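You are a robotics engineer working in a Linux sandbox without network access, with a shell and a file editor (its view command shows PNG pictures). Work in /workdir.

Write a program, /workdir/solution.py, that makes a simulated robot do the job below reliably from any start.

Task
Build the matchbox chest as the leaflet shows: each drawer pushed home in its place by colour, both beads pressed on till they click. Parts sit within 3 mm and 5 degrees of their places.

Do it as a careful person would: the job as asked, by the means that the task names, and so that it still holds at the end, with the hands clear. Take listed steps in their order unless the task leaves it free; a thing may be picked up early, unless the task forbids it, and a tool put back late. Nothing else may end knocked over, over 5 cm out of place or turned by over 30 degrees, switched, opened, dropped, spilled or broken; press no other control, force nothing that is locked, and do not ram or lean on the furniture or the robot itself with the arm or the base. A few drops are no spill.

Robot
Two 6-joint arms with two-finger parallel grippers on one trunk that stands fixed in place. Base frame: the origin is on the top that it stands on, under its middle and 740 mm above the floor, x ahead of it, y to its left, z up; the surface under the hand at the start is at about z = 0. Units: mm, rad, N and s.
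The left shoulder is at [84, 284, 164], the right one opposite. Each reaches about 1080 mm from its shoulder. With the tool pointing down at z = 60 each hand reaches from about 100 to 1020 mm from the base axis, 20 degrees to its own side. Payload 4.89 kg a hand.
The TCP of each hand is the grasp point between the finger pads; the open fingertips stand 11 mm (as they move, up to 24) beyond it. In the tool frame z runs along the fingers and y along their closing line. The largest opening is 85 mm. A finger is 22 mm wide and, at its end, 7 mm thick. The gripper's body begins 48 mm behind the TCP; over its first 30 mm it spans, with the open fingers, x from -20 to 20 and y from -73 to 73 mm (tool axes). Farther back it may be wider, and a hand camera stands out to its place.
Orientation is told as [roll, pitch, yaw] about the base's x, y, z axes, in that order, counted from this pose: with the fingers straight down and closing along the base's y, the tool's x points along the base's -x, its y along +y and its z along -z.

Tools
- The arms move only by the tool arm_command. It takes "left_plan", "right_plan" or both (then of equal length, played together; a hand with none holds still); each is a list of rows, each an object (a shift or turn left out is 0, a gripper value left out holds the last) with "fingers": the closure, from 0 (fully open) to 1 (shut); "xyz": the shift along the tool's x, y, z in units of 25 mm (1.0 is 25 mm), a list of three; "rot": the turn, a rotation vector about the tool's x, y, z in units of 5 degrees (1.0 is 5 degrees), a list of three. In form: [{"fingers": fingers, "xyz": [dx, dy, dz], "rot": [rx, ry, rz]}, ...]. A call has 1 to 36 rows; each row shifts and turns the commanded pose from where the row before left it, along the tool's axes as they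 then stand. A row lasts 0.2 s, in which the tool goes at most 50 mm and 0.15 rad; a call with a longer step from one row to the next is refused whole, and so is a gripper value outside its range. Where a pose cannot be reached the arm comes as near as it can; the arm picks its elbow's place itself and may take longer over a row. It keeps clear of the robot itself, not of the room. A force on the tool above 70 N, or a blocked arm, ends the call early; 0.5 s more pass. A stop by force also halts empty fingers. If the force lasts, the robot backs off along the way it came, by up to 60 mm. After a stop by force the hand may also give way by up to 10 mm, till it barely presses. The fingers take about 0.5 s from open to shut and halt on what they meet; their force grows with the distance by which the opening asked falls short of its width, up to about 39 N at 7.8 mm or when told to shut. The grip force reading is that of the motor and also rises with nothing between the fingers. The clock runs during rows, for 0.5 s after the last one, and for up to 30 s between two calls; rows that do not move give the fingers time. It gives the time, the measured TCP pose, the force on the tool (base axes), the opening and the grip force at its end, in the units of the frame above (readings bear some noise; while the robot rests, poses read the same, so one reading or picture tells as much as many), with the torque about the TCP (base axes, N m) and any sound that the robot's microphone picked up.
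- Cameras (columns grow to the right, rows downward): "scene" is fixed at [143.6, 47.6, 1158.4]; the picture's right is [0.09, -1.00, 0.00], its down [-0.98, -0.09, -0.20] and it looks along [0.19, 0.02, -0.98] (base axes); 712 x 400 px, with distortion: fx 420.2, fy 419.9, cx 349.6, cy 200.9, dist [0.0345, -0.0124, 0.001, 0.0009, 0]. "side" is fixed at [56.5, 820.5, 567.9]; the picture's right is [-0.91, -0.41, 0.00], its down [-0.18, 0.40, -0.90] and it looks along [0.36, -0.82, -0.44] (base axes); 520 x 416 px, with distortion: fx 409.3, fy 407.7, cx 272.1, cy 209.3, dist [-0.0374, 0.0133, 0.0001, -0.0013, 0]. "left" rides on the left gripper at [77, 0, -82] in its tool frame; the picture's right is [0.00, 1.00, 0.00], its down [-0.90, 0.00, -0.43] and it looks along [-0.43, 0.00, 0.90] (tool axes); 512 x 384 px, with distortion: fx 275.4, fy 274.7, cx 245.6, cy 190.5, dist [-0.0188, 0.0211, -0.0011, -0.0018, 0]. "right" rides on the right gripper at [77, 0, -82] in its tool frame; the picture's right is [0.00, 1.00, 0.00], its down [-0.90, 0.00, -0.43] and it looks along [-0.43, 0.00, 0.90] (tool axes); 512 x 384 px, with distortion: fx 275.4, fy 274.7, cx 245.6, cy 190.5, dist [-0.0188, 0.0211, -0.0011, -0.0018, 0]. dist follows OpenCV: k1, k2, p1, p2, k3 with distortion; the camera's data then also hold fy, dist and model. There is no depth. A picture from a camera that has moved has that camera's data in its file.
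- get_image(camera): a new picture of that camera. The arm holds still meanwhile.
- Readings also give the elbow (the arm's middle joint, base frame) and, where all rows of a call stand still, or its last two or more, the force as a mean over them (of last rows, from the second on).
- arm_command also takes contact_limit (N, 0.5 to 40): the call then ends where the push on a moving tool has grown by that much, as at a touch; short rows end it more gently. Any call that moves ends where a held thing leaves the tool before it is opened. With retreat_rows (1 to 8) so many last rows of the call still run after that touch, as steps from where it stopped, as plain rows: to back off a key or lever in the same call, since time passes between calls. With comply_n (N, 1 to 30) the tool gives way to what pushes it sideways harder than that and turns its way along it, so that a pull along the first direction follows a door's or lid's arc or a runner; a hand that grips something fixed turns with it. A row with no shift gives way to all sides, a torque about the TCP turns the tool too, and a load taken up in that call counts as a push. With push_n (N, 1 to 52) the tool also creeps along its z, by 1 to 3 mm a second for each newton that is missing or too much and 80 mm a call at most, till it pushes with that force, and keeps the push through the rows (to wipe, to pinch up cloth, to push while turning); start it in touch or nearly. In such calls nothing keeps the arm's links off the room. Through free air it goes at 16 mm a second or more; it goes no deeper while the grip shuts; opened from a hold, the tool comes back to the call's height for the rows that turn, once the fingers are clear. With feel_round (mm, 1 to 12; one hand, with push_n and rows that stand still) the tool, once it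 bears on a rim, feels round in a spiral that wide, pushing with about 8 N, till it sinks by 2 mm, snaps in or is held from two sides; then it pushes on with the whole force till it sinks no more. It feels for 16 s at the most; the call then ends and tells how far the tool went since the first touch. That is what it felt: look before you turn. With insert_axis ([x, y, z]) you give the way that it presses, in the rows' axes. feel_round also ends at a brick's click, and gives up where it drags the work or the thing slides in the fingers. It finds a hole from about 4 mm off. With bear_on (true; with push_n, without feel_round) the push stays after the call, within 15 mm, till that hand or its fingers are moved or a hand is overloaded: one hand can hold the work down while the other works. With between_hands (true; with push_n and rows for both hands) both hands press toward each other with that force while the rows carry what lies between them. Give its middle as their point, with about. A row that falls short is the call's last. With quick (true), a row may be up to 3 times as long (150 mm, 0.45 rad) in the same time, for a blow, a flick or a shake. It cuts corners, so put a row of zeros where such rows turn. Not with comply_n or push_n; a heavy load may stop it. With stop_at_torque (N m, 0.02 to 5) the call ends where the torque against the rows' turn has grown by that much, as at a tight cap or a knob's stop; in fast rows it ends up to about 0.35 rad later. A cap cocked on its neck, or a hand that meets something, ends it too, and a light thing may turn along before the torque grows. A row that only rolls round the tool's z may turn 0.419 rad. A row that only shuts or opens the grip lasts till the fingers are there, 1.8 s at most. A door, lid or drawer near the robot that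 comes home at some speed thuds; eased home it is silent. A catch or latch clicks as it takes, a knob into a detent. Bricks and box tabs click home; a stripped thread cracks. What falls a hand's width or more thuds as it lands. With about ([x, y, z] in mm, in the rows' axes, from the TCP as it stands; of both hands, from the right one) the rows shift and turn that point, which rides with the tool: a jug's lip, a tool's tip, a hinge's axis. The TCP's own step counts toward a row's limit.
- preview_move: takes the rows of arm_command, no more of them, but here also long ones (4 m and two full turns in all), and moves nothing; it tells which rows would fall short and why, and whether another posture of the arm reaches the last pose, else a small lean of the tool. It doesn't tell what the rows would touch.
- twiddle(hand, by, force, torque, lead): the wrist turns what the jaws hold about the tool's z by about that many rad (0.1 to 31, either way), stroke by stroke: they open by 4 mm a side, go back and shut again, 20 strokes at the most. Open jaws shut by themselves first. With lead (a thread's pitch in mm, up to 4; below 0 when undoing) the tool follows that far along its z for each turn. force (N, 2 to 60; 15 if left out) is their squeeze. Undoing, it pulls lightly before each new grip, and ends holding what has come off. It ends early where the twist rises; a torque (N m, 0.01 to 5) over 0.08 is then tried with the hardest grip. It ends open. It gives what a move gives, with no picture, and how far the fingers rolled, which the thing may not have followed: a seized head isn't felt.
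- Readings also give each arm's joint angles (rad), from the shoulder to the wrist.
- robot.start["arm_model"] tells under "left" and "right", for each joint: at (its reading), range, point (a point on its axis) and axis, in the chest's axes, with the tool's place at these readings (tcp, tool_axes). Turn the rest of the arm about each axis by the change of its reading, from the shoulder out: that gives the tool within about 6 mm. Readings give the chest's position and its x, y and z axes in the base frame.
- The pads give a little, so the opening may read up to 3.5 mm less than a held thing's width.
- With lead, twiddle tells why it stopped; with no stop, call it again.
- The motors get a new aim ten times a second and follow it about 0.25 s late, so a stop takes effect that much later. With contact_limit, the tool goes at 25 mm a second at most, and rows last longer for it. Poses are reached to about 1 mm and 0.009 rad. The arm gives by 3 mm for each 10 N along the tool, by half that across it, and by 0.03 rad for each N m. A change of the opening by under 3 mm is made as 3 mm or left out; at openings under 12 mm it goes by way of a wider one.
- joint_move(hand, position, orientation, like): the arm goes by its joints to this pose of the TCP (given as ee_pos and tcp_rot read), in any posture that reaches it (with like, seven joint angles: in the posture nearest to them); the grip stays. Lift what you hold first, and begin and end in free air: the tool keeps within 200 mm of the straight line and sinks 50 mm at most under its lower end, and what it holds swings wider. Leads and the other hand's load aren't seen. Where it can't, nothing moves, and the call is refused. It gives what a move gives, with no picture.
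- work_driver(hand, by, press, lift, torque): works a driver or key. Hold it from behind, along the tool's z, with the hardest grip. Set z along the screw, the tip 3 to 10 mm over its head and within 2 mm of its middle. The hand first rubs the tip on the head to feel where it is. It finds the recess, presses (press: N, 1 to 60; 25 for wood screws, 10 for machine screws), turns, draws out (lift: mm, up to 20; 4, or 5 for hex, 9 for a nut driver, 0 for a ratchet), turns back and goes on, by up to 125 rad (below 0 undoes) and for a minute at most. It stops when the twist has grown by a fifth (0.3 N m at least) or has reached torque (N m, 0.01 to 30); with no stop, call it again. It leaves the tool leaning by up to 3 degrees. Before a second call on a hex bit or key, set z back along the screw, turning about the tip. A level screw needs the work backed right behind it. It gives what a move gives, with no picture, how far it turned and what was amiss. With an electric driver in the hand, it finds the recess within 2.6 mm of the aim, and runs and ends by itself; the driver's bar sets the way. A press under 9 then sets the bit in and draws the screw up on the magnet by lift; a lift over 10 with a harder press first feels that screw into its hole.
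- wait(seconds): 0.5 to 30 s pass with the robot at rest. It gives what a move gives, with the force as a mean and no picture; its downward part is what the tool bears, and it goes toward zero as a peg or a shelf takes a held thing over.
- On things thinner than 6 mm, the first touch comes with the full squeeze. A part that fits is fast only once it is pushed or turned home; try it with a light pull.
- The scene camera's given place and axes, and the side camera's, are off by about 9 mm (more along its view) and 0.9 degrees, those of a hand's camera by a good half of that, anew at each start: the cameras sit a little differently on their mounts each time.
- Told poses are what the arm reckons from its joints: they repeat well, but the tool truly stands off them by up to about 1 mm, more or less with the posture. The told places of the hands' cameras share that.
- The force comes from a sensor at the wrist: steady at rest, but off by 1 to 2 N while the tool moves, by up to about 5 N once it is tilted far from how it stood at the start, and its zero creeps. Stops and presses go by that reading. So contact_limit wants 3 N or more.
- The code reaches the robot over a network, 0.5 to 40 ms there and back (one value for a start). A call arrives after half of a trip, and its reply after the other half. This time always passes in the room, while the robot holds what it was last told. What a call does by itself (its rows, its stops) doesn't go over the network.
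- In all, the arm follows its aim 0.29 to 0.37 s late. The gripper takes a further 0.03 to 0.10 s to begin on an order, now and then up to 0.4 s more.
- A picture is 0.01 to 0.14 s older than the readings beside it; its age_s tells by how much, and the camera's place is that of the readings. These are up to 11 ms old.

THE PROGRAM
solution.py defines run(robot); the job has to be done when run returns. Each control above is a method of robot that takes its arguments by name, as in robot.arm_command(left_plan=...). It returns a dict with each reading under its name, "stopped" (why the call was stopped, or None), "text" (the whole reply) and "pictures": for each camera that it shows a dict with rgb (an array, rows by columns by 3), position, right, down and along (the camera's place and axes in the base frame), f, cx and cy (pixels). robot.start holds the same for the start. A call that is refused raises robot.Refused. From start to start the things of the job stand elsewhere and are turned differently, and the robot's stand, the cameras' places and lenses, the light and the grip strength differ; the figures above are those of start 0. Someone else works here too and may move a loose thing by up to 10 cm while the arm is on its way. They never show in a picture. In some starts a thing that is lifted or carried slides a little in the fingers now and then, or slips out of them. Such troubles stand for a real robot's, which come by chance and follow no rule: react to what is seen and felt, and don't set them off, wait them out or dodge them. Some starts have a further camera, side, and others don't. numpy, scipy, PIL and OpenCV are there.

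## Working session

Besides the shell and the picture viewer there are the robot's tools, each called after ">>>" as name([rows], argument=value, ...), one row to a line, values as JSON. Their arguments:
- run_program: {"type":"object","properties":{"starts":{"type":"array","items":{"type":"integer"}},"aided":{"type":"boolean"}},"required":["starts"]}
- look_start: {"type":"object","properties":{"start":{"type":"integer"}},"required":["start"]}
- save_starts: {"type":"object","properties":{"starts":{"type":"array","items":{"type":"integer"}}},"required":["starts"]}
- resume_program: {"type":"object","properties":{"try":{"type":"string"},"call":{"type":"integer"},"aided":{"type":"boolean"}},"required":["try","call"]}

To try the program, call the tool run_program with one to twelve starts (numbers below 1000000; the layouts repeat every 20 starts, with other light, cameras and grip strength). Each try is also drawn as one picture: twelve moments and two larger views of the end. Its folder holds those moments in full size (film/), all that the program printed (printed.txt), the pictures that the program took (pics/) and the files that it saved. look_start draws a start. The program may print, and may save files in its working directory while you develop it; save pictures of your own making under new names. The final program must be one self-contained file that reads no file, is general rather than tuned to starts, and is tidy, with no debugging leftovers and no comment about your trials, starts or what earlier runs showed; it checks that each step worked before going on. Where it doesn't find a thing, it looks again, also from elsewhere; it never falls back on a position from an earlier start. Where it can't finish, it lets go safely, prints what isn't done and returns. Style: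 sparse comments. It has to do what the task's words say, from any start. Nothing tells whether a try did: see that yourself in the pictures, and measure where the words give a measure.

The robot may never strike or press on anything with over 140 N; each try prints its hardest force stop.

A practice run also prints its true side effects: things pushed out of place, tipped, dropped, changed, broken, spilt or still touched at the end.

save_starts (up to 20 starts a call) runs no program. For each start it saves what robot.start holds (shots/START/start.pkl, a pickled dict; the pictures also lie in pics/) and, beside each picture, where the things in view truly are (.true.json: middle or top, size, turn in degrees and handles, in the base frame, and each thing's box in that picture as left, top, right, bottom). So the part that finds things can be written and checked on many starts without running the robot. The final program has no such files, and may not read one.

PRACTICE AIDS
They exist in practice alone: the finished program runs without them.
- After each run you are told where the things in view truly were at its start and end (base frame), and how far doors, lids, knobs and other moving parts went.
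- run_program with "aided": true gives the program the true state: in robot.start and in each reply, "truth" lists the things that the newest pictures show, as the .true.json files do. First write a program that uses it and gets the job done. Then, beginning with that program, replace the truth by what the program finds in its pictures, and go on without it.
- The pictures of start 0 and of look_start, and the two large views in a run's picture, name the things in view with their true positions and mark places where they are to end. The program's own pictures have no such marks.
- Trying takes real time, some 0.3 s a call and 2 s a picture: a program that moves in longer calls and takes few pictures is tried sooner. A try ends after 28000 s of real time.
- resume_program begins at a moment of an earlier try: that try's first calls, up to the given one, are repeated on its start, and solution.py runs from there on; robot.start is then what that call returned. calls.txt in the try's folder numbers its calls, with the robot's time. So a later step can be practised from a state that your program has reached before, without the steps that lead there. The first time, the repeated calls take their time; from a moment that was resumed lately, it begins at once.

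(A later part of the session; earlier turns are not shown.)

```bash
cd /workdir && cat src/e_arm.py src/f_grips.py src/z_dev.py
```

```text
# ---------------------------------------------------------------- moving

class Trouble(Exception):
    """A step did not go as planned."""


def roundabout(start, end):
    """Stops that have the hand do its turning away from the robot's own body."""
    place = 370, np.clip((start[1] + end[1]) / 2, -300, 300)
    return [start, np.r_[place, start[2:]], np.r_[place, end[2:]], end]


class Arm:
    def __init__(self, robot, side, world):
        self.robot, self.side, self.world = robot, side, world
        self.sign = 1 if side == "left" else -1
        self.camera = Camera()
        self.home = tool_pose((330, 500 * self.sign, 270), 0)
        self.held = self.hold = self.gripped = self.width = self.lost = None
        self.read(robot.start)
        self.aim = self.T  # the commanded pose, from which the rows count

    def read(self, reply):
        turned = Rotation.from_euler("xyz", reply[f"{self.side}_tcp_rot"]).as_matrix()
        self.T = pose(reply[f"{self.side}_ee_pos"], turned @ DOWN)
        self.opening = reply[f"{self.side}_opening"]
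        self.force = np.array(reply[f"{self.side}_ft_force"])
        if self.held:
            self.held.T = self.T @ self.hold

    def command(self, rows, **options):
        before, reply = self.T, self.robot.arm_command(**{f"{self.side}_plan": rows}, **options)
        self.read(reply)
        for row in rows:
            turned = Rotation.from_rotvec(np.multiply(row.get("rot", 0 * Z), 5), degrees=True)
            self.aim = self.aim @ pose(np.multiply(row.get("xyz", 0 * Z), 25), turned.as_matrix())
        distance, angle = gap(self.aim, self.T)
        if reply["stopped"] or distance > 1.5 or angle > 1:
            self.aim = self.T
        else:
            shifted, turned = 0.3 * (np.array(gap(before, self.T)) > 2)
            error = Rotation.from_rotvec(turned * turn_between(self.aim, self.T))
            self.aim = self.aim @ pose(shifted * (inv(self.aim) @ self.T)[:3, 3], error.as_matrix())
        if self.held and self.opening < self.gripped - min(3.0, self.gripped / 2):
            part = self.held
            dbg('DROP', part, self.opening)  #DEV
            self.held, self.lost, part.T = None, (part, part.middle), None
            raise Trouble(f"the {part.name} slipped out of the fingers")
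        return reply

    def fingers(self, opening):
        if abs(opening - self.opening) > 2:
            self.command([{"fingers": float(np.clip(1 - opening / 85, 0, 1))}])

    def grab(self, part, hold, width):
        """Shut on the part; tells whether something of its width is held."""
        self.fingers(width - 9)
        self.command([{}, {}])
        if not width - min(4.5, width - 1) < self.opening < width + 2:
            return False
        self.held, self.hold, self.gripped, self.width = part, hold, self.opening, width
        return True

    def let_go(self, opening):
        self.held = None
        self.fingers(opening)

    def picture(self):
        picture = self.robot.get_image(camera=self.side)["pictures"][self.side]
        return View(picture, self.camera, self.T, self.width + 2 if self.held else self.opening)

    def azimuth(self, T):
        wrist = (T[:3, 3] - 242 * T[:3, 2])[:2] - BASES[self.side]
        return np.degrees(np.arctan2(wrist[1], wrist[0]) + self.sign * np.arcsin(min(1, 127 / norm(wrist))))

    def stop(self, T):
        """Position and angles of a pose, its yaw within the range of the wrist."""
        angles, azimuth = tool_angles(T), self.azimuth(T)
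        angles[0] = azimuth + wrap(angles[0] - azimuth)
        return np.r_[T[:3, 3], angles]

    def clearance(self, T, opening=None, without=None):
        """How far the hand, its wrist and what it holds would be from everything else at this pose."""
        points = hand_skin(int(round(self.opening if opening is None else opening)))
        if self.held:
            points = np.vstack([points, apply(self.hold, self.held.shape.skin)])
        things = [thing for thing in self.world.others(self.held) if thing is not without] + self.world.fixed
        elbow_axis = turn("z", self.azimuth(T))[:3, 1]
        back = np.cross(elbow_axis, T[:3, 2])
        joint = T[:3, 3] - 242 * T[:3, 2] + 100 * back / max(norm(back), 0.1)
        wrist = joint + np.outer([0, 64, 127], self.sign * elbow_axis)
        return min(self.world.clearance(apply(T, points), things + self.world.robot),
                   self.world.clearance(wrist, things, 100) - 70)

    def path(self, stops, step=40.0, angle=7.5):
        poses = []
        for a, b in zip(stops, stops[1:]):
            n = int(max(norm((b - a)[:3]) / step, norm((b - a)[3:]) / angle)) + 1
            poses += [tool_pose(s[:3], *s[3:]) for s in np.linspace(a, b, n + 1)[1:]]
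        return poses

    def rows(self, poses):
        return [{"xyz": ((inv(A) @ B)[:3, 3] / 25).tolist(), "rot": (turn_between(A, B) / np.radians(5)).tolist()}
                for A, B in zip([self.aim] + poses, poses)]

    def in_reach(self, stops):
        stops, coarse = [self.stop(self.aim), *stops], 1.0
        while len(self.path(stops, 60 * coarse, 20 * coarse)) > 36:
            coarse *= 1.3
        rows = self.rows(self.path(stops, 60 * coarse, 20 * coarse))
        try:
            text = self.robot.preview_move(**{f"{self.side}_plan": rows})["text"]
        except self.robot.Refused:
            return False
        if "short" in text: dbg('reach', self.side, stops[-1].round(), text[text.find('(row'):][:70])  #DEV
        return "short" not in text

    def follow(self, stops, **options):
        rows = self.rows(self.path([self.stop(self.aim), *stops])) + [{}, {}]
        for first in range(0, len(rows), 36):
            reply = self.command(rows[first:first + 36], **options)
            if reply["stopped"]:
                raise Trouble(f"the {self.side} arm was {reply['stopped']}")

    def routes(self, goal):
        """Ways to the goal that keep clear of all that is known: up, across and down, the lowest first."""
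        start, end = self.stop(self.T), self.stop(goal)
        margin = min(12, self.clearance(self.T) - 1.5, self.clearance(goal) - 1.5)
        points = hand_skin(int(round(self.opening)))
        if self.held:
            points = np.vstack([points, apply(self.hold, self.held.shape.skin)])
        hang = max(-(points @ T[2, :3]).min() for T in (self.T, goal))
        windings = [0] if abs(end - start)[3] < 120 else [0, -360 * np.sign(end - start)[3]]
        for winding, detour in product(windings, (False, True)):
            end[3] = self.stop(goal)[3] + winding
            for floors in ((60, 90, 120, 140, 165), (200,)):
                for floor in floors:
                    stops = np.array(roundabout(start, end) if detour else [start, end])
                    stops[:, 2] = np.maximum(stops[:, 2], floor + hang)
                    stops = [*stops, end.copy()]
                    if all(self.clearance(T) > margin for T in self.path([start, *stops], 15, 6)):
                        yield stops
                        break

    def go(self, goal):
        """Travel to the goal; False, with nothing moved, where there is no way."""
        for stops in self.routes(goal):
            if self.in_reach(stops):
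                self.follow(stops)
                return True
        return False

    def travel(self, goal):
        if not self.go(goal):
            raise Trouble(f"the {self.side} arm finds no way to {goal[:3, 3].round()}")

    def move(self, goal, **options):
        """A short way in a straight line."""
        start, end = self.stop(self.aim), self.stop(goal)
        end[3] = start[3] + wrap(end[3] - start[3])
        self.follow([end], **options)

    def settle(self, goal, way):
        """Come to the goal along the way, once more if the hand stands off that line."""
        for _ in range(4):
            self.move(shift(*-4 * way) @ goal, contact_limit=7)
            self.move(goal, contact_limit=7)
            if norm(np.cross((self.T - goal)[:3, 3], way)) < 0.6 and gap(self.T, goal)[1] < 0.55:
                break
        dbg('settle', _, (self.T - goal)[:3, 3].round(1), round(gap(self.T, goal)[1], 2))  #DEV

    def feel(self, way, limit):
        """Shift by way, till the push has grown by limit; tells whether it did."""
        n = int(norm(way) / 4) + 1
        reply = self.command([{"xyz": (way @ self.aim[:3, :3] / n / 25).tolist()}] * n + [{}, {}], contact_limit=limit)
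        return bool(reply["stopped"])

    def push(self, way, idle):
        """Shift by way; tells whether the hand then bears against something, however light."""
        if self.feel(way, 4):
            return True
        self.command([{}] * 4)
        dbg('push', way.round(1), (self.force - idle).round(1))  #DEV
        return (idle - self.force) @ way > 0.9 * norm(way)

    def idle_force(self):
        self.command([{}] * 4)
        return self.force

    def unload(self):
        """Lower what is held till it bears on something, and let go."""
        if self.held:
            any(self.feel(-100 * Z, 5) for _ in range(4))
            self.let_go(85)
            self.move(self.T @ shift(z=-50))

    def park(self):
        if gap(self.T, self.home)[0] > 20 and not self.go(self.home):
            self.move(shift(z=max(0, 260 - self.T[2, 3])) @ self.T)
            self.read(self.robot.joint_move(hand=self.side, position=self.home[:3, 3].tolist(), orientation=[0, 0, 0],
                                            like=list(self.robot.start[f"{self.side}_joint angles"])))
            self.aim = self.T


# ---------------------------------------------------------------- grips and seats

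Grip = namedtuple("Grip", "cost tool width")  # tool: the hand's pose in the part's axes
Fitting = namedtuple("Fitting", "way entry releases spins steps view")  # entry, releases: distances from home
Plan = namedtuple("Plan", "arm start grip opening goal")


class Seat:
    def __init__(self, name, pool, support, offset):
        self.name, self.pool, self.support, self.offset = name, pool, support, offset
        self.part, self.done = None, False
        self.fitting = FITTINGS[pool[0].shape]
        self.entry = self.fitting.entry or POST_TOP - offset[2, 3] + 5  # a part this far from home is just clear

    @property
    def home(self):
        return self.support.part.T @ self.offset


def grips(point, width, yaws, leans, depths, sides=(0,), cost=0.0):
    """Fingertips by depth past the point and by side beside it; the first of each choice is liked best."""
    found = []
    for (i, yaw), lean, (j, depth), side in product(enumerate(yaws), leans, enumerate(depths), sides):
        tool = tool_pose(point, yaw, lean) @ shift(side, 0, depth - tip_length(width))
        found.append(Grip(cost + i + abs(lean - leans[0]) / 10 + j + abs(side) / (width / 4), tool, width))
    return found


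ALL_ROUND = [0, *(s * a for a in range(15, 181, 15) for s in (1, -1))][:-1]
GRIPS = {
    STOREY: grips((0, 0, 13.5), 58, (-90, 90), (0, 12, -12, 25, -25, 40, -40), (4, -3), (0, 15, -15, 30, -30)),
    TOP: grips((0, 0, 4.5), 59, (-90, 90), (0, 12, -12, 25, -25), (2, -0.5, -3), (0, 15, -15, 30, -30)),
    CREST: grips((0, 0, 26), 5.2, (-90, 90), (0, 15, -15, 30, -30), (7,)),
    BEAD: grips((0, 0, 7), 16, (0, 180), ALL_ROUND, (4, 2), (0, 3, -3, 5, -5)),
    DRAWER: grips((-21, 0, 10), 46.4, (0,), (20, 10, 30, 0, 40), (4, 1))
    + grips((0, 0, 10), 46.4, (0, 180), ALL_ROUND, (5, 0), (0, 12, -12), 5)
    + grips((-5.3, 0, 10), 63.9, (90, -90), ALL_ROUND, (5, 1), (0,), 7),
}
FITTINGS = {
    STOREY: Fitting(-Z, None, (0,), (0,), (1.3, 1.3), (-90, 0)),
    TOP: Fitting(-Z, None, (0,), (0,), (1.3, 1.3), (-90, 0)),
    CREST: Fitting(-Z, 11, (0,), (0, 180), (0.6, 1.0), (-90, 0)),
    BEAD: Fitting(-Z, 15, (2, 3.5, 5), range(0, 360, 30), (0.8, 0.8), (0, 0)),
    DRAWER: Fitting(X, 58, range(18, 31, 2), (0,), (1.2, 0.9), (0, 22)),
}
NUDGES = ((0, 0), (1, 0), (-1, 0), (0, 1), (0, -1), (0, 0), (1, 1), (-1, -1), (1, -1), (-1, 1), (0, 0), (2, 0), (-2, 0), (0, 2), (0, -2))


import pickle, traceback, time, os
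DEV = dict(log=[], calls=0, truth={}, b=None, t=0, lines=[])
def dbg(*a):
    out = []
    for x in a:
        if isinstance(x, Part):
            if x.T is None: x = f'{x.name} None'
            else:
                c = apply(x.T, (x.shape.corners.min(0) + x.shape.corners.max(0)) / 2)
                x = f"{x.name} {c.round(1)} y{wrap(heading(x.T) - 90):.0f} t{np.degrees(np.arccos(np.clip(x.T[2, 2], -1, 1))):.0f}"
        out.append(str(x).replace('np.float64', '').replace('\n', ' / '))
    DEV['lines'].append(f"[{DEV['calls']} {DEV['t']:.0f}s p{len(DEV['log'])}] " + ' '.join(out))
class Spy:
    def __init__(s, r): s.r = r; s.start = r.start; s.Refused = r.Refused
    def __getattr__(s, name):
        def call(**k):
            o = getattr(s.r, name)(**k); DEV['calls'] += 1; DEV['t'] = o.get('time_s', DEV['t'])
            for l in o['text'].split('\n'):
                if l.startswith('heard'): dbg('HEARD', l[:120])
            if o.get('stopped') and 'as much as was asked' not in o['stopped']: dbg('STOPPED', o['stopped'][:160])
            if name == 'get_image':
                b = DEV['b']; arm = [a for a in b.arms if a.side == k['camera']][0]
                p = dict(o['pictures'][arm.side]); p['rgb'] = cv2.imencode('.webp', p['rgb'], [cv2.IMWRITE_WEBP_QUALITY, 101])[1]
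                DEV['log'].append(dict(pic=p, cam=arm.side, T=arm.T, opening=arm.width + 2 if arm.held else arm.opening, held=b.world.loose.index(arm.held) if arm.held else None,
                    parts=[(None if q.T is None else q.T.copy(), q.placed) for q in [b.world.plinth] + b.world.loose], truth=o.get('truth'), call=DEV['calls']))
            return o
        return call
RESUME = None
def checkpoint(b, seat):
    DEV['step'] = DEV.get('step', -1) + 1
    if RESUME and DEV['step'] < RESUME['step']: return True
    dbg('=====', DEV['step'], seat.name); w = b.world
    DEV.setdefault('checks', {})[DEV['step']] = dict(step=DEV['step'], call=DEV['calls'], cams=[(a.camera.correction, a.camera.cast) for a in b.arms], board=w.board, leaflet=w.leaflet,
        parts=[(q.T, q.placed, q.tumbled) for q in [w.plinth] + w.loose], seats=[w.loose.index(s.part) if s.part else None for s in b.seats])
_survey = Builder.survey
def _resume(b):
    if not RESUME: return _survey(b)
    w = b.world
    for a, (c, k) in zip(b.arms, RESUME['cams']): a.camera.correction, a.camera.cast = c, k
    w.plinth.T = RESUME['board']; w.lay_out(np.zeros((0, 3))); w.leaflet = RESUME['leaflet']
    for q, x in zip([w.plinth] + w.loose, RESUME['parts']): q.T, q.placed, q.tumbled = x
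    for s, i in zip(b.seats, RESUME['seats']): s.part, s.done = None if i is None else w.loose[i], i is not None
    b.arm = max(b.arms, key=lambda a: gap(a.T, a.home)[0])
Builder.survey = _resume
_init = Builder.__init__
def _new(s, r): _init(s, r); DEV['b'] = s
Builder.__init__ = _new
_run = run
def run(robot):
    t0 = time.process_time()
    try: _run(Spy(robot))
    except Exception: dbg('CRASH', traceback.format_exc()[-900:]); print(DEV['lines'][-1][-200:])
    dbg('cpu', round(time.process_time() - t0))
    open('dbg.txt', 'w').write('\n'.join(DEV['lines']) + '\n')
    pickle.dump(DEV.get('checks'), open('checks.pkl', 'wb'))
    pickle.dump(dict(log=DEV['log'], cams={a.side: (a.camera.correction, a.camera.cast) for a in DEV['b'].arms}), open('log.pkl', 'wb'))
```

```bash
cd /workdir && sed -n 1,330p src/g_task.py
```

```text
# ---------------------------------------------------------------- the job

LENS = np.array([77.0, 0, -82])
SURVEY = ((338, 200, 320, 0, -20, 0), (338, -50, 320, 0, -20, 0), (298, 50, 272, -80, -15, 0), (366, 18, 185, -85, 5, 0),
          (385, -83, 190, -40, -20, 0), (291, -30, 170, 0, 22, 0), (340, -99, 175, 0, 0, 20), (339, 59, 175, 0, 0, -20),
          (385, -57, 190, 40, -20, 0), (362, -97, 185, 80, 5, 0), (327, 100, 270, 70, -15, 0), (318, 230, 230, 0, 0, 0))


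def aimed(eye, target, yaw):
    """Tool pose that has the camera at eye and the target just under the fingertips in its picture."""
    d = (target - eye) @ turn("z", yaw)[:3, :3] / norm(target - eye)
    T = tool_pose((0, 0, 0), yaw, np.degrees(np.arcsin(d[0])) - 18, np.degrees(np.arctan2(d[1], -d[2])))
    T[:3, 3] = eye - apply(T, LENS)
    return T


class Builder:
    def __init__(self, robot):
        self.robot = robot
        self.world = World()
        self.left, self.right = self.arms = [Arm(robot, side, self.world) for side in ("left", "right")]
        self.arm, self.inspected, self.searches = self.right, None, 0
        world = self.world
        base = SimpleNamespace(part=world.plinth)
        storeys = [Seat(f"storey {k + 1}", world.storeys, base, shift(z=12 + 27 * k)) for k in range(3)]
        top = Seat("top", [world.top], base, shift(z=93))
        beads = [Seat(f"{side} bead", world.beads, base, shift(0, y, 102)) for side, y in (("left", POST_Y), ("right", -POST_Y))]
        drawers = [Seat(f"{colour} drawer of {storey.name}", [d for d in world.drawers if d.colour == colour], storey, shift(-0.8, y, 2.5))
                   for storey, row in zip(storeys, LEAFLET_ROWS) for colour, y in zip(row, (BAY_Y, -BAY_Y))]
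        self.seats = [*storeys, top, *beads, Seat("crest", [world.crest], top, shift(18, 0, 1)), *drawers]

    def use(self, arm):
        for other in self.arms:
            if other is not arm:
                other.park()
        self.arm = arm
        return arm

    def nearest(self, point):
        """Both arms, the one on the point's side first."""
        return self.arms if point[1] > self.world.board[1, 3] + 60 else self.arms[::-1]

    # ---- looking

    def tour(self, arm):
        self.use(arm).fingers(85)
        views = []
        for x, y, z, yaw, lean, roll in SURVEY:
            if arm.go(tool_pose((x, arm.sign * (y + 90) - 90, z), arm.sign * yaw, lean, arm.sign * roll)):
                views.append(arm.picture())
        return views

    def survey(self):
        world = self.world
        for arm in self.arms:
            arm.move(shift(min(0, 380 - arm.T[0, 3])) @ arm.T)
        views, cloud = [], []
        for arm in (self.right, self.left):
            views.append(self.tour(arm))
            cloud.append(calibrate(arm.camera, views[-1]))
            dbg('cal', arm.side, arm.camera.correction[:3, 3].round(1), len(cloud[-1]))  #DEV
        views = views[0] + views[1]
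        if not world.find(world.plinth, views) and not world.find(world.plinth, self.tour(self.right)):
            raise Trouble("the plinth is not to be seen")
        world.lay_out(np.vstack(cloud))
        views += self.scan(apply(world.board, [(0, 370, 0), (0, -370, 0)]), (180, 90, -90))
        for part in world.loose:
            world.find(part, views, part.tumbled)
            dbg('found', part)  #DEV

    def look(self, arm, target, azimuth, elevation, distance):
        """A picture of the target from that side, if the hand can get there."""
        eye = target + distance * turn("yz", (-elevation, azimuth))[:3, 0]
        now = tool_angles(arm.T)[0]

        def effort(T):
            yaw, lean, roll = tool_angles(T)
            return np.hypot(lean, roll) + 0.12 * abs(wrap(yaw - now))

        poses = sorted((aimed(eye, target, yaw) for yaw in range(0, 360, 30)), key=effort)
        for T in [T for T in poses if arm.clearance(T) > 15 and T[2, 3] < 350][:3]:
            if arm.go(T):
                return arm.picture()
        return None

    def scan(self, places, azimuths):
        views = []
        for place in places:
            arm = self.use(self.nearest(place)[0])
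            arm.fingers(85)
            views += [self.look(arm, place, azimuth, 66, 320) for azimuth in azimuths]
        return [view for view in views if view]

    def search(self, part, near=None):
        """Find a part anew: about where it was, then everywhere, each time from other sides."""
        world, part.T = self.world, None
        azimuths = np.array([180, 90, 0, -90]) + 25 * self.searches
        self.searches += 1
        areas = [apply(world.board, [(-50, y, 0) for y in (340, 130, -130, -340)])]
        if near is not None:
            areas.insert(0, [np.array([np.clip(near[0], 200, 440), near[1], 20])])
        for places in areas:
            views = self.scan(places, azimuths)
            for tumbled in {part.tumbled, True}:
                if world.find(part, views, tumbled):
                    part.tumbled = tumbled
                    return True
        return False

    def strays(self, views):
        """Loose parts that should show in the views and don't."""
        lost = []
        for part in self.world.others():
            others = self.world.others(part)
            near = [v for v in views if not part.placed and norm(v.eye[:3, 3] - part.middle) < 300
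                    and len(visible_edges(part, part.T, v, others)[0]) > (20 if part.shape is BEAD else 50)]
            if near and fit(part, part.T, near, others, (3, 1.5), (2, 2, 2, 3, 3, 3))[1] < 0.25:
                lost.append(part)
        return lost

    def examine(self, arm, part):
        """Look at a part closely from several sides, to know just how it lies; False if it is gone."""
        world, shape = self.world, part.shape
        elevation, distance = {BEAD: (52, 150), STOREY: (50, 220), TOP: (62, 220)}.get(shape, (60, 190))
        facing = heading(part.T) if shape is not BEAD else 0
        self.use(arm).fingers(85)
        views = []
        for extra, azimuth in product((0, 14), (180, 0, 90, -90) if shape is not BEAD else (0, 180, 90, -90)):
            view = self.look(arm, part.middle, facing + azimuth, elevation + extra, distance + 4 * extra)
            views += [view] if view else []
            if len(views) >= (4 if shape is BEAD else 2):
                if shape is CREST or len(views) > 4 or abs(evidence(part, part.T, views, world.others(part))) > 0.25 or shape is BEAD:
                    break
        if not views:
            raise Trouble(f"the {part.name} can't be looked at")
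        if shape is BEAD:
            guesses = [world.rest(shape, part.middle[:2], turned, world.others(part)) for turns in shape.rests for turned in turns]
        else:
            up = "xyz"[np.argmax(abs(part.T[2, :3]))]
            turns = [turn(up, angle) for angle in range(0, 360, {DRAWER: 90, CREST: 360}.get(shape, 180))]
            if part.tumbled and shape is DRAWER:
                turns += [turned @ turn("x", 180) for turned in turns]
            guesses = [part.T @ shift(*shape.middle) @ turned @ shift(*-shape.middle) for turned in turns]
        score, T = world.best_of(part, guesses, views)
        found = score > 0.4
        if found:
            part.T = self.level_bead(part, T, views) if shape is BEAD else T
        dbg('examined', part, round(score, 2), len(views))  #DEV
        lost = [other for other in self.strays(views) if other is not part] + ([] if found else [part])
        self.recover(lost)
        return not lost

    def recover(self, lost):
        places = [part.middle for part in lost]
        for part in lost:
            dbg('lost', part)  #DEV
            part.T = None
        for part, place in zip(lost, places):
            self.search(part, place)
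            dbg('found again', part)  #DEV

    def level_bead(self, part, T, views):
        """The bead's pose on one of the faces on which it can rest, with its y axis level."""
        axis = T[:3, 2]
        tip = min((0, 90, 139, 180), key=lambda tip: abs(tip - np.degrees(np.arccos(axis[2]))))
        yaw = np.degrees(np.arctan2(axis[1], axis[0])) if 0 < tip < 180 else 0
        T = shift(*apply(T, BEAD.middle)) @ turn("yz", (tip, yaw)) @ shift(*-BEAD.middle)
        return fit(part, T, views, self.world.others(part), (1.5, 1), (3, 3, 3, 0.01, 0.01, 0.01))[0]

    def inspect(self, arm, seat, tool=None):
        """Pictures of a seat from both sides, best with the hand turned as it will work there."""
        tool = tool_pose((0, 0, 0), *seat.fitting.view) if tool is None else tool
        target = apply(seat.home, {STOREY: 20 * Z, DRAWER: -27 * X}.get(seat.pool[0].shape, 0 * Z))
        self.use(arm).fingers(85)
        views = []
        for side in (-70, 70, 0):
            for distance in (150, 180, 210, 250):
                T = pose((0, 0, 0), tool[:3, :3])
                T[:3, 3] = target - apply(T, LENS + distance * np.array([-0.33, 0, 0.94]) + side * distance / 180 * Y)
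                if arm.clearance(T) > 15 and arm.go(T):
                    views.append(arm.picture())
                    break
        self.inspected = arm, tool, seat, views
        return views

    def refit(self, views, seat, level=True):
        """Fit the chest as a whole, then the part that bears the seat, which has some play."""
        world, support = self.world, seat.support.part

        def carry(moved, T):
            moved.T = T
            for other in self.seats:
                if other.part and other.part is not moved:
                    other.part.T = other.home

        carry(world.plinth, world.plinth.T)
        T, share = fit(world.plinth, world.plinth.T, views, world.others(), (3, 1.5, 1), (2, 2, 1, 0.01, 0.01, 1), world.stack()[1:])
        dbg('chest', T[:3, 3].round(2), round(heading(T), 2), round(share, 2))  #DEV
        if share > 0.25:
            carry(world.plinth, shift(*T[:3, 3]) @ turn("z", heading(T)))
            T, share = fit(support, support.T, views, world.others(), (1.5, 1), (0.15, 0.15, 0.01, 0.01, 0.01, 0.1))
            dbg('support', (T - support.T)[:3, 3].round(2), round(heading(T), 2), round(share, 2))  #DEV
            if level:
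                T[2, 3] += BOARD_TOP - world.plinth.T[2, 3]
                world.plinth.T[2, 3] = BOARD_TOP
                carry(support, T)

    def shortfall(self, seat, part, views):
        """How far the part is seen to be from home, along its way in; None if it isn't on that way."""
        way, home, others = seat.fitting.way, seat.home, self.world.others(part)
        probe, give, best = part, [*np.where(way, 10, 1), 2, 2, 2], 0.4
        if part.shape is DRAWER:
            probe, give, best = Part("knob", KNOB_ALONE, None, home), (10, 0.3, 0.3, 0.01, 0.01, 0.01), 0.22
        found = None
        for short in np.arange(0, seat.entry, 7):
            T, share = fit(probe, home @ shift(*-short * way), views, others, (4, 2, 1), give)
            offset = (inv(home) @ T)[:3, 3]
            if short == 0 or share > best: dbg('verify', part.name, short, offset.round(2), round(gap(T, home)[1], 1), round(share, 2))  #DEV
            if share > best and norm(np.cross(offset, way)) < 3 and offset @ way < 4:
                found, best = -offset @ way, share + 0.05
        return found

    # ---- planning

    def takes(self, arm, part):
        """Grips, the best first, with which the hand fits round the part as it lies."""
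        options = []
        for spin, grip in product(range(0, 180, 30) if part.shape is BEAD else (0,), GRIPS[part.shape]):
            start = part.T @ turn("z", spin) if spin else part.T
            tool = start @ grip.tool
            lean = np.degrees(np.arccos(np.clip(-tool[2, 2], -1, 1)))
            if lean < 52 and abs(tool[2, 1]) < 0.45:
                twist = abs(arm.stop(tool)[3] - arm.azimuth(tool))
                cost = grip.cost + max(0, lean - 25) / 5 + twist / 300
                options += [(cost + k, start, grip, grip.width + spare) for k, spare in enumerate((14, 8)) if twist < 168]
        for _, start, grip, opening in sorted(options, key=lambda option: option[0]):
            if all(arm.clearance(start @ grip.tool @ shift(z=-back), opening) > 2.4 for back in (0, 12, 28, 45)):
                yield start, grip, opening

    def release(self, arm, part, home, tool, width):
        """How far short of home the hand has to let go; None if it can't put the part in."""
        fitting = FITTINGS[part.shape]
        for short in fitting.releases:
            T = home @ shift(*-short * fitting.way) @ tool
            if T[2, 2] < 0.05 and min(arm.clearance(T, opening, part) for opening in (width, width + 9)) > 2.2:
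                return short
        return None

    def reaches(self, arm, *tools):
        """Can the arm come down to each of these poses in turn?"""
        stops = [arm.stop(shift(z=max(0, 200 - arm.T[2, 3])) @ arm.T)]
        for tool in tools:
            hover = tool @ shift(z=-45)
            high = arm.stop(shift(z=max(0, 150 - hover[2, 3])) @ hover)
            stops += [*roundabout(stops[-1], high)[1:], *(arm.stop(T) for T in (hover, tool @ shift(z=3), hover)), high]
        return arm.in_reach(stops[:-3])

    def direct(self, arm, part, seat, previews=12):
        """A plan to take the part straight to its seat."""
        fitting, home = seat.fitting, seat.home
        for start, grip, opening in self.takes(arm, part):
            goals = sorted((home @ turn("z", spin) for spin in fitting.spins),
                           key=lambda goal: abs(tool_angles(goal @ grip.tool)[0] + 60 * arm.sign * (grip.tool[2, 2] > -0.6)))
            tools = []
            for goal in goals:
                short = self.release(arm, part, goal, grip.tool, grip.width)
                if short is not None:
                    tools.append((goal, goal @ shift(*-short * fitting.way) @ grip.tool))
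            if tools and self.reaches(arm, start @ grip.tool):
                for goal, tool in tools:
                    if self.reaches(arm, start @ grip.tool, tool):
                        return Plan(arm, start, grip, opening, inv(home) @ goal)
            previews -= bool(tools)
            if not previews:
                break
        return None

    def free_spot(self, arm, part):
        """The place on the board, in easy reach, that is farthest from all else."""
        world = self.world
        spots = apply(world.board, list(product(range(-125, 31, 10), range(-330, 331, 10), (0,))))
        spots = spots[norm(spots[:, :2] - BASES[arm.side], axis=1) > 330]
        things = world.others(part) + world.fixed[3:]
        room = np.min([np.min(norm(spots[:, None, :2] - apply(t.T, t.shape.skin[::3])[:, :2], axis=2), 1) - 40 * t.placed for t in things], 0)
        return spots[np.argmax(np.minimum(room, 130) - 0.08 * norm(spots - part.middle, axis=1)), :2]

    def staged(self, arm, part, seat):
        """A plan to put the part down where, or turned so that, it is better to take."""
        world, shape = self.world, part.shape
        spot = self.free_spot(arm, part)
        takes = list(self.takes(arm, part))
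        unreached = set()
        for tipped in (shift(), turn("y", 90), turn("y", -90), turn("x", 90), turn("x", -90)):
            if tipped[2, 2] < 1 and part.T[2, 2] > -0.5:
                break
            yaws = (0, 30, -30, 60, -60, 90, -90) + (135, -135, 180) * bool(tipped[2, 2] < 1 or shape is BEAD)
            goals = [world.rest(shape, spot, turn("z", yaw) @ tipped) for yaw in yaws]
            for k, (start, grip, opening) in enumerate(takes):
                for goal in goals:
                    tool = goal @ grip.tool
                    if k in unreached or len(unreached) > 25 or tool[2, 2] > -0.6 or abs(tool[2, 1]) > 0.1:
                        continue
                    if min(arm.clearance(tool, o, part) for o in (grip.width, opening)) < 2.4:
                        continue
                    if not self.reaches(arm, start @ grip.tool):
                        unreached.add(k)
                    elif self.reaches(arm, start @ grip.tool, tool):
                        return Plan(arm, start, grip, opening, goal)
        return None

    # ---- handling

    def pick(self, part, plan):
        """Take the part; False if it has been moved meanwhile."""
        arm, grip, world = self.use(plan.arm), plan.grip, self.world
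        part.T = plan.start
        arm.fingers(85)
        arm.travel(part.T @ grip.tool @ shift(z=-45))
        view = arm.picture()
        turning = 0.3 if part.shape is BEAD else 1.0
        T, share = fit(part, part.T, [view], world.others(part), (5, 2, 1), (1.5, 1.5, 0.7, 0.5 * turning, 0.5 * turning, 2 * turning))
        dbg('hover', part.name, (T - part.T)[:3, 3].round(2), np.round(gap(T, part.T), 2), round(share, 2))  #DEV
        lost = [other for other in self.strays([view]) if other is not part] + ([] if share > 0.25 else [part])
        if lost:
            self.recover(lost)
            return False
        if T[2, 2] > 0.999 and abs(T[2, 3] - BOARD_TOP) < 1.5 and part.shape is not CREST:
            T = shift(*T[:2, 3], BOARD_TOP) @ turn("z", heading(T))
```

```bash
cd /workdir && sed -n 330,800p src/g_task.py
```

```text
            T = shift(*T[:2, 3], BOARD_TOP) @ turn("z", heading(T))
        part.T = T
        tool = T @ grip.tool
        arm.fingers(plan.opening)
        arm.move(tool @ shift(z=-30))
        arm.feel(tool[:3, 3] - arm.aim[:3, 3], 5)
        miss = apply(inv(arm.T), tool[:3, 3])
        dbg('down', miss.round(2), arm.force)  #DEV
        if norm(miss) < 2.5 and arm.grab(part, shift(miss[0], 0, miss[2]) @ inv(grip.tool), grip.width):
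            arm.move(shift(z=35) @ arm.T)
            return True
        dbg('not gripped', arm.opening)  #DEV
        arm.fingers(plan.opening)
        arm.move(arm.T @ shift(z=-50))
        return False

    def drag(self, part):
        """Draw a part that no grip fits round into the open, under the shut fingertips."""
        points = apply(part.T, part.shape.skin)
        low, high = points[:, 2].min(), points[:, 2].max()
        things = [thing for thing in self.world.others(part) + self.world.fixed + self.world.robot
                  if apply(thing.T, thing.shape.corners)[:, 2].max() > low + 4]

        def room(way):
            gaps = [min(solid.distance(apply(inv(thing.T), points + k * way)).min()
                        for thing in things for solid in thing.shape.solids) for k in (0, 0.3, 0.6, 1)]
            return gaps[-1] - 100 * (min(gaps) < min(0, gaps[0]) - 1)

        way = max(40 * RING, key=room)
        for arm, lean, yaw in product(self.nearest(part.middle), (0, 20, -20), ALL_ROUND[::3]):
            tool = tool_pose((*part.middle[:2], high), yaw, lean) @ shift(z=-tip_length(0))
            self.use(arm).fingers(0)
            if min(arm.clearance(T, 0, part) for T in (tool, shift(*way) @ tool)) > 2.4 and self.reaches(arm, tool):
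                arm.travel(shift(z=15) @ tool)
                if arm.feel((low - high - 14) * Z, 3):
                    arm.command([{}] * 3 + [{"xyz": (way @ arm.aim[:3, :3] / 250).tolist()}] * 10 + [{}] * 2, push_n=4)
                arm.move(shift(z=45) @ arm.T)
                dbg('dragged', part, way.round(), yaw, lean)  #DEV
                return self.recover([part])
        raise Trouble(f"the {part.name} is out of reach")

    def look_in_hand(self, arm):
        """See whether the part has slid between the fingers, and how."""
        part, view = arm.held, arm.picture()
        closing = abs(arm.hold[1, :3]) > 0.7
        give = np.r_[np.where(closing, 0.3, 3), np.where(closing, 3, 0.2)]
        if part.shape is BEAD:
            give = np.r_[np.where(abs(part.T[2, :3]) > 0.7, 3, 0.01), 0.01, 0.01, 0.01]
        seen, best = part.T, 0.05
        for reaches in ((2, 1.5, 1), (5, 2, 1), (10, 4, 2, 1)):
            T, share = fit(part, part.T, [view], (), reaches, give)
            d = inv(part.T) @ T  #DEV
            if share > best + 0.1: dbg('in hand', part.name, reaches[0], (apply(d, part.shape.middle) - part.shape.middle).round(2), np.degrees(turn_between(np.eye(4), d)).round(2), round(share, 2))  #DEV
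            if share > best + 0.1:
                seen, best = T, share
        if norm(apply(seen, part.shape.middle) - part.middle) > 1.6 or gap(seen, part.T)[1] > 2.2:
            dbg('SLID')  #DEV
            arm.hold, part.T = inv(arm.T) @ seen, seen

    def withdraw(self, arm, spare=4.5):
        arm.let_go(min(85, arm.opening + 2 * spare + 1))
        arm.move(arm.T @ shift(z=-45))

    def put_down(self, arm, goal):
        arm.travel(shift(z=25) @ goal @ inv(arm.hold))
        self.look_in_hand(arm)
        arm.move(shift(z=10) @ goal @ inv(arm.hold))
        arm.feel(-12 * Z, 4)
        self.withdraw(arm)

    def insert(self, arm, part, seat, spin):
        """Bring the held part to its seat and slide it in as far as the fingers allow."""
        fitting, entry, home = seat.fitting, seat.entry, seat.home @ spin
        way, across = seat.home[:3, :3] @ fitting.way, np.cross(fitting.way, Y)
        arm.travel(shift(*-way * (entry + 14)) @ home @ inv(arm.hold))
        for nudge in NUDGES:
            if nudge == (0, 0):
                self.look_in_hand(arm)
            held, arm.held = arm.held, None
            short = self.release(arm, part, home, inv(arm.hold), arm.width)
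            arm.held = held
            short = fitting.releases[-1] if short is None else short
            aside = np.multiply(nudge, fitting.steps) @ (across, Y) + 1.0 * Z * (part.shape is DRAWER)
            arm.settle(shift(*aside - way * entry) @ home @ inv(arm.hold), way)
            if part.shape is DRAWER:
                idle = arm.idle_force()
                if not arm.push(way * 8, idle):
                    arm.feel(way * (entry - short - 8), 4)
            else:
                arm.feel(way * (entry - short + 1.5), 7)
            left = (home - part.T)[:3, 3] @ way
            dbg('insert', part.name, nudge, 'left', round(left, 2), 'short', short, (part.T - home)[:3, 3].round(2), arm.force)  #DEV
            if left < short + (4 if part.shape is BEAD else 2.5):
                return True
            arm.move(shift(*-way * (entry + 4 - left)) @ arm.T)
        return False

    def press(self, arm, seat, part, forces):
        """Press a part down with the shut fingertips; tells whether it clicked."""
        top = apply(part.T, {TOP: (-12, 0, 9)}.get(part.shape, part.shape.corners[:, 2].max() * Z))
        above = tool_pose(top + (tip_length(0) + 25) * Z, 0)
        arm.travel(above)
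        arm.fingers(0)
        arm.move(shift(z=-13) @ above, contact_limit=7)
        arm.feel(-(top[2] - seat.home[2, 3] - part.shape.corners[:, 2].max() + 15) * Z, 6)
        dbg('touch', arm.T[2, 3] - tip_length(0) - top[2], arm.force)  #DEV
        clicked = False
        for force in forces:
            heard = arm.command([{}] * 6, push_n=force)["text"]
            dbg('press', force, arm.T[2, 3] - tip_length(0) - top[2], arm.force)  #DEV
            clicked = "snap" in heard or "click" in heard
            if clicked:
                break
        arm.move(shift(z=35) @ arm.T)
        return clicked

    def push_drawer(self, arm, seat, part):
        """Push the knob with the shut fingers, bit by bit, till the drawer bears against the chest."""
        way = seat.home[:3, 0]
        pushing = seat.home @ tool_pose((-37.3, 0, 10), 0, 10) @ shift(11, 0, 5 - tip_length(0))
        out = (seat.home - part.T)[:3, 3] @ way
        arm.travel(shift(*-way * (out + 18) + 30 * Z) @ pushing)
        arm.fingers(0)
        arm.move(shift(*-way * (out + 8)) @ pushing, contact_limit=7)
        idle = arm.idle_force()
        for stop in (*range(int(out) // 10 * 10, 0, -10), 2, -1, -2, -3):
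            if arm.push(way * ((pushing - arm.aim)[:3, 3] @ way - stop), idle):
                break
        dbg('pushed', (arm.T - pushing)[:3, 3].round(2), arm.force)  #DEV
        arm.move(shift(*-way * 15) @ arm.T)

    def check(self, arm, seat, part, lean=0):
        """Look how far the part is from home; None if it isn't in the seat."""
        seat.part, part.placed, part.T = part, True, seat.home
        views = self.inspect(arm, seat, tool_pose((0, 0, 0), *np.add(seat.fitting.view, (0, lean))))
        self.refit(views, seat, level=False)
        short = self.shortfall(seat, part, views)
        if short is None:
            seat.part, part.placed, part.T = None, False, None
        else:
            part.T = seat.home @ shift(*-short * seat.fitting.way)
        return short

    def finish(self, arm, seat):
        """Drive the part in the seat home and look that it is."""
        part = seat.part
        for attempt in range(6):
            sure = True
            if part.shape is DRAWER:
                self.push_drawer(arm, seat, part)
            elif part.shape is BEAD:
                sure = self.press(arm, seat, part, (25, 38, 50)) or attempt > 0
            elif attempt:
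                self.press(arm, seat, part, (6 + 3 * attempt,))
            short = self.check(arm, seat, part)
            if short is None:
                arm.lost = part, seat.home[:3, 3]
                raise Trouble(f"the {part.name} is not in its seat")
            if short < (1.8 if attempt < 3 else 2.8) and sure:
                seat.done = True
                return
        raise Trouble(f"the {part.name} doesn't go home")

    def retrieve(self, arm, seat):
        """Find the part that got away; it may have fallen into its seat."""
        (part, near), arm.lost = arm.lost, None
        part.tumbled = True
        arm.move(arm.T @ shift(z=-30))
        if norm((near - seat.home[:3, 3])[:2]) > 110 or self.check(arm, seat, part, lean=10) is None:
            self.search(part, near)
        dbg('found again', part)  #DEV

    def plan(self, part, seat):
        """The best plan for the part, and whether it leads straight to the seat."""
        for planner, arm in product((self.direct, self.staged), self.nearest(part.middle)):
            plan = planner(self.use(arm), part, seat)
            if plan:
                return plan, planner == self.direct
        return None, False

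    def install(self, part, seat):
        """One go at putting the part in its seat."""
        part.tries += 1
        if part.T is None and not self.search(part):
            raise Trouble(f"a {part.name} is not to be seen")
        if not self.examine(self.nearest(part.middle)[0], part):
            return
        plan, direct = self.plan(part, seat)
        if not plan:
            return self.drag(part)
        arm = plan.arm
        if not direct:
            dbg('staging', arm.side, tool_angles(plan.start @ plan.grip.tool).round(), tool_angles(plan.goal @ plan.grip.tool).round(), plan.goal[:3, 3].round())  #DEV
            if self.pick(part, plan):
                self.put_down(arm, plan.goal)
            return
        tool = seat.home @ plan.goal @ plan.grip.tool
        dbg('plan', arm.side, 'cost', round(plan.grip.cost, 1), plan.opening, tool_angles(plan.start @ plan.grip.tool).round(), tool_angles(tool).round())  #DEV
        last = self.inspected
        fresh = last and last[0] is arm and gap(last[1], tool)[1] < 25 and gap(last[2].home, seat.home)[0] < 60
        self.refit(last[3] if fresh else self.inspect(arm, seat, tool), seat)
        if not self.pick(part, plan):
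            return
        self.inspected = None
        if not self.insert(arm, part, seat, plan.goal):
            raise Trouble(f"the {part.name} doesn't go in")
        self.withdraw(arm)
        seat.part, part.placed = part, True

    def effort(self, part):
        take = part.T is not None and next(self.takes(self.nearest(part.middle)[0], part), None)
        return 10 * part.tries + (take[1].cost if take else 30)

    def set_aside(self, arm):
        if arm.held:
            self.put_down(arm, self.world.rest(arm.held.shape, self.free_spot(arm, arm.held), shift()))

    def fill(self, seat):
        for _ in range(16):
            try:
                if seat.done:
                    return
                if self.arm.held:
                    self.set_aside(self.arm)
                elif self.arm.lost:
                    self.retrieve(self.arm, seat)
                elif seat.part:
                    self.finish(self.arm, seat)
                else:
                    self.install(min((part for part in seat.pool if not part.placed), key=self.effort), seat)
            except (Trouble, self.robot.Refused) as trouble:
                print(f"{seat.name}: {trouble}")
                dbg('TROUBLE', trouble)  #DEV

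    def review(self):
        """Look the whole chest over for what has come loose."""
        middle = self.seats[-3]
        views = self.inspect(self.arm, middle, tool_pose((0, 0, 0), 0, 30))
        self.refit(views, middle, level=False)
        for seat in self.seats[4:]:
            if seat.done:
                short = self.shortfall(seat, seat.part, views)
                seat.done = short is not None and short < 2.2

    def build(self):
        self.survey()
        for seat in self.seats:
            if checkpoint(self, seat): continue  #DEV
            self.fill(seat)
            if not seat.done and seat in self.seats[:4]:
                return
        dbg('===== review')  #DEV
        self.review()
        for seat in self.seats:
            self.fill(seat)

    def leave(self):
        """Put down what is still held, and take the hands away."""
        for arm, action in product(self.arms, (self.set_aside, Arm.unload, Arm.park)):
            with suppress(Trouble, self.robot.Refused):
                action(arm)


def run(robot):
    builder = Builder(robot)
    try:
        builder.build()
    except (Trouble, robot.Refused) as trouble:
        print(trouble)
    builder.leave()
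    missing = [seat.name for seat in builder.seats if not seat.done]
    print(f"Not done: {', '.join(missing)}." if missing else "The chest is built.")
```

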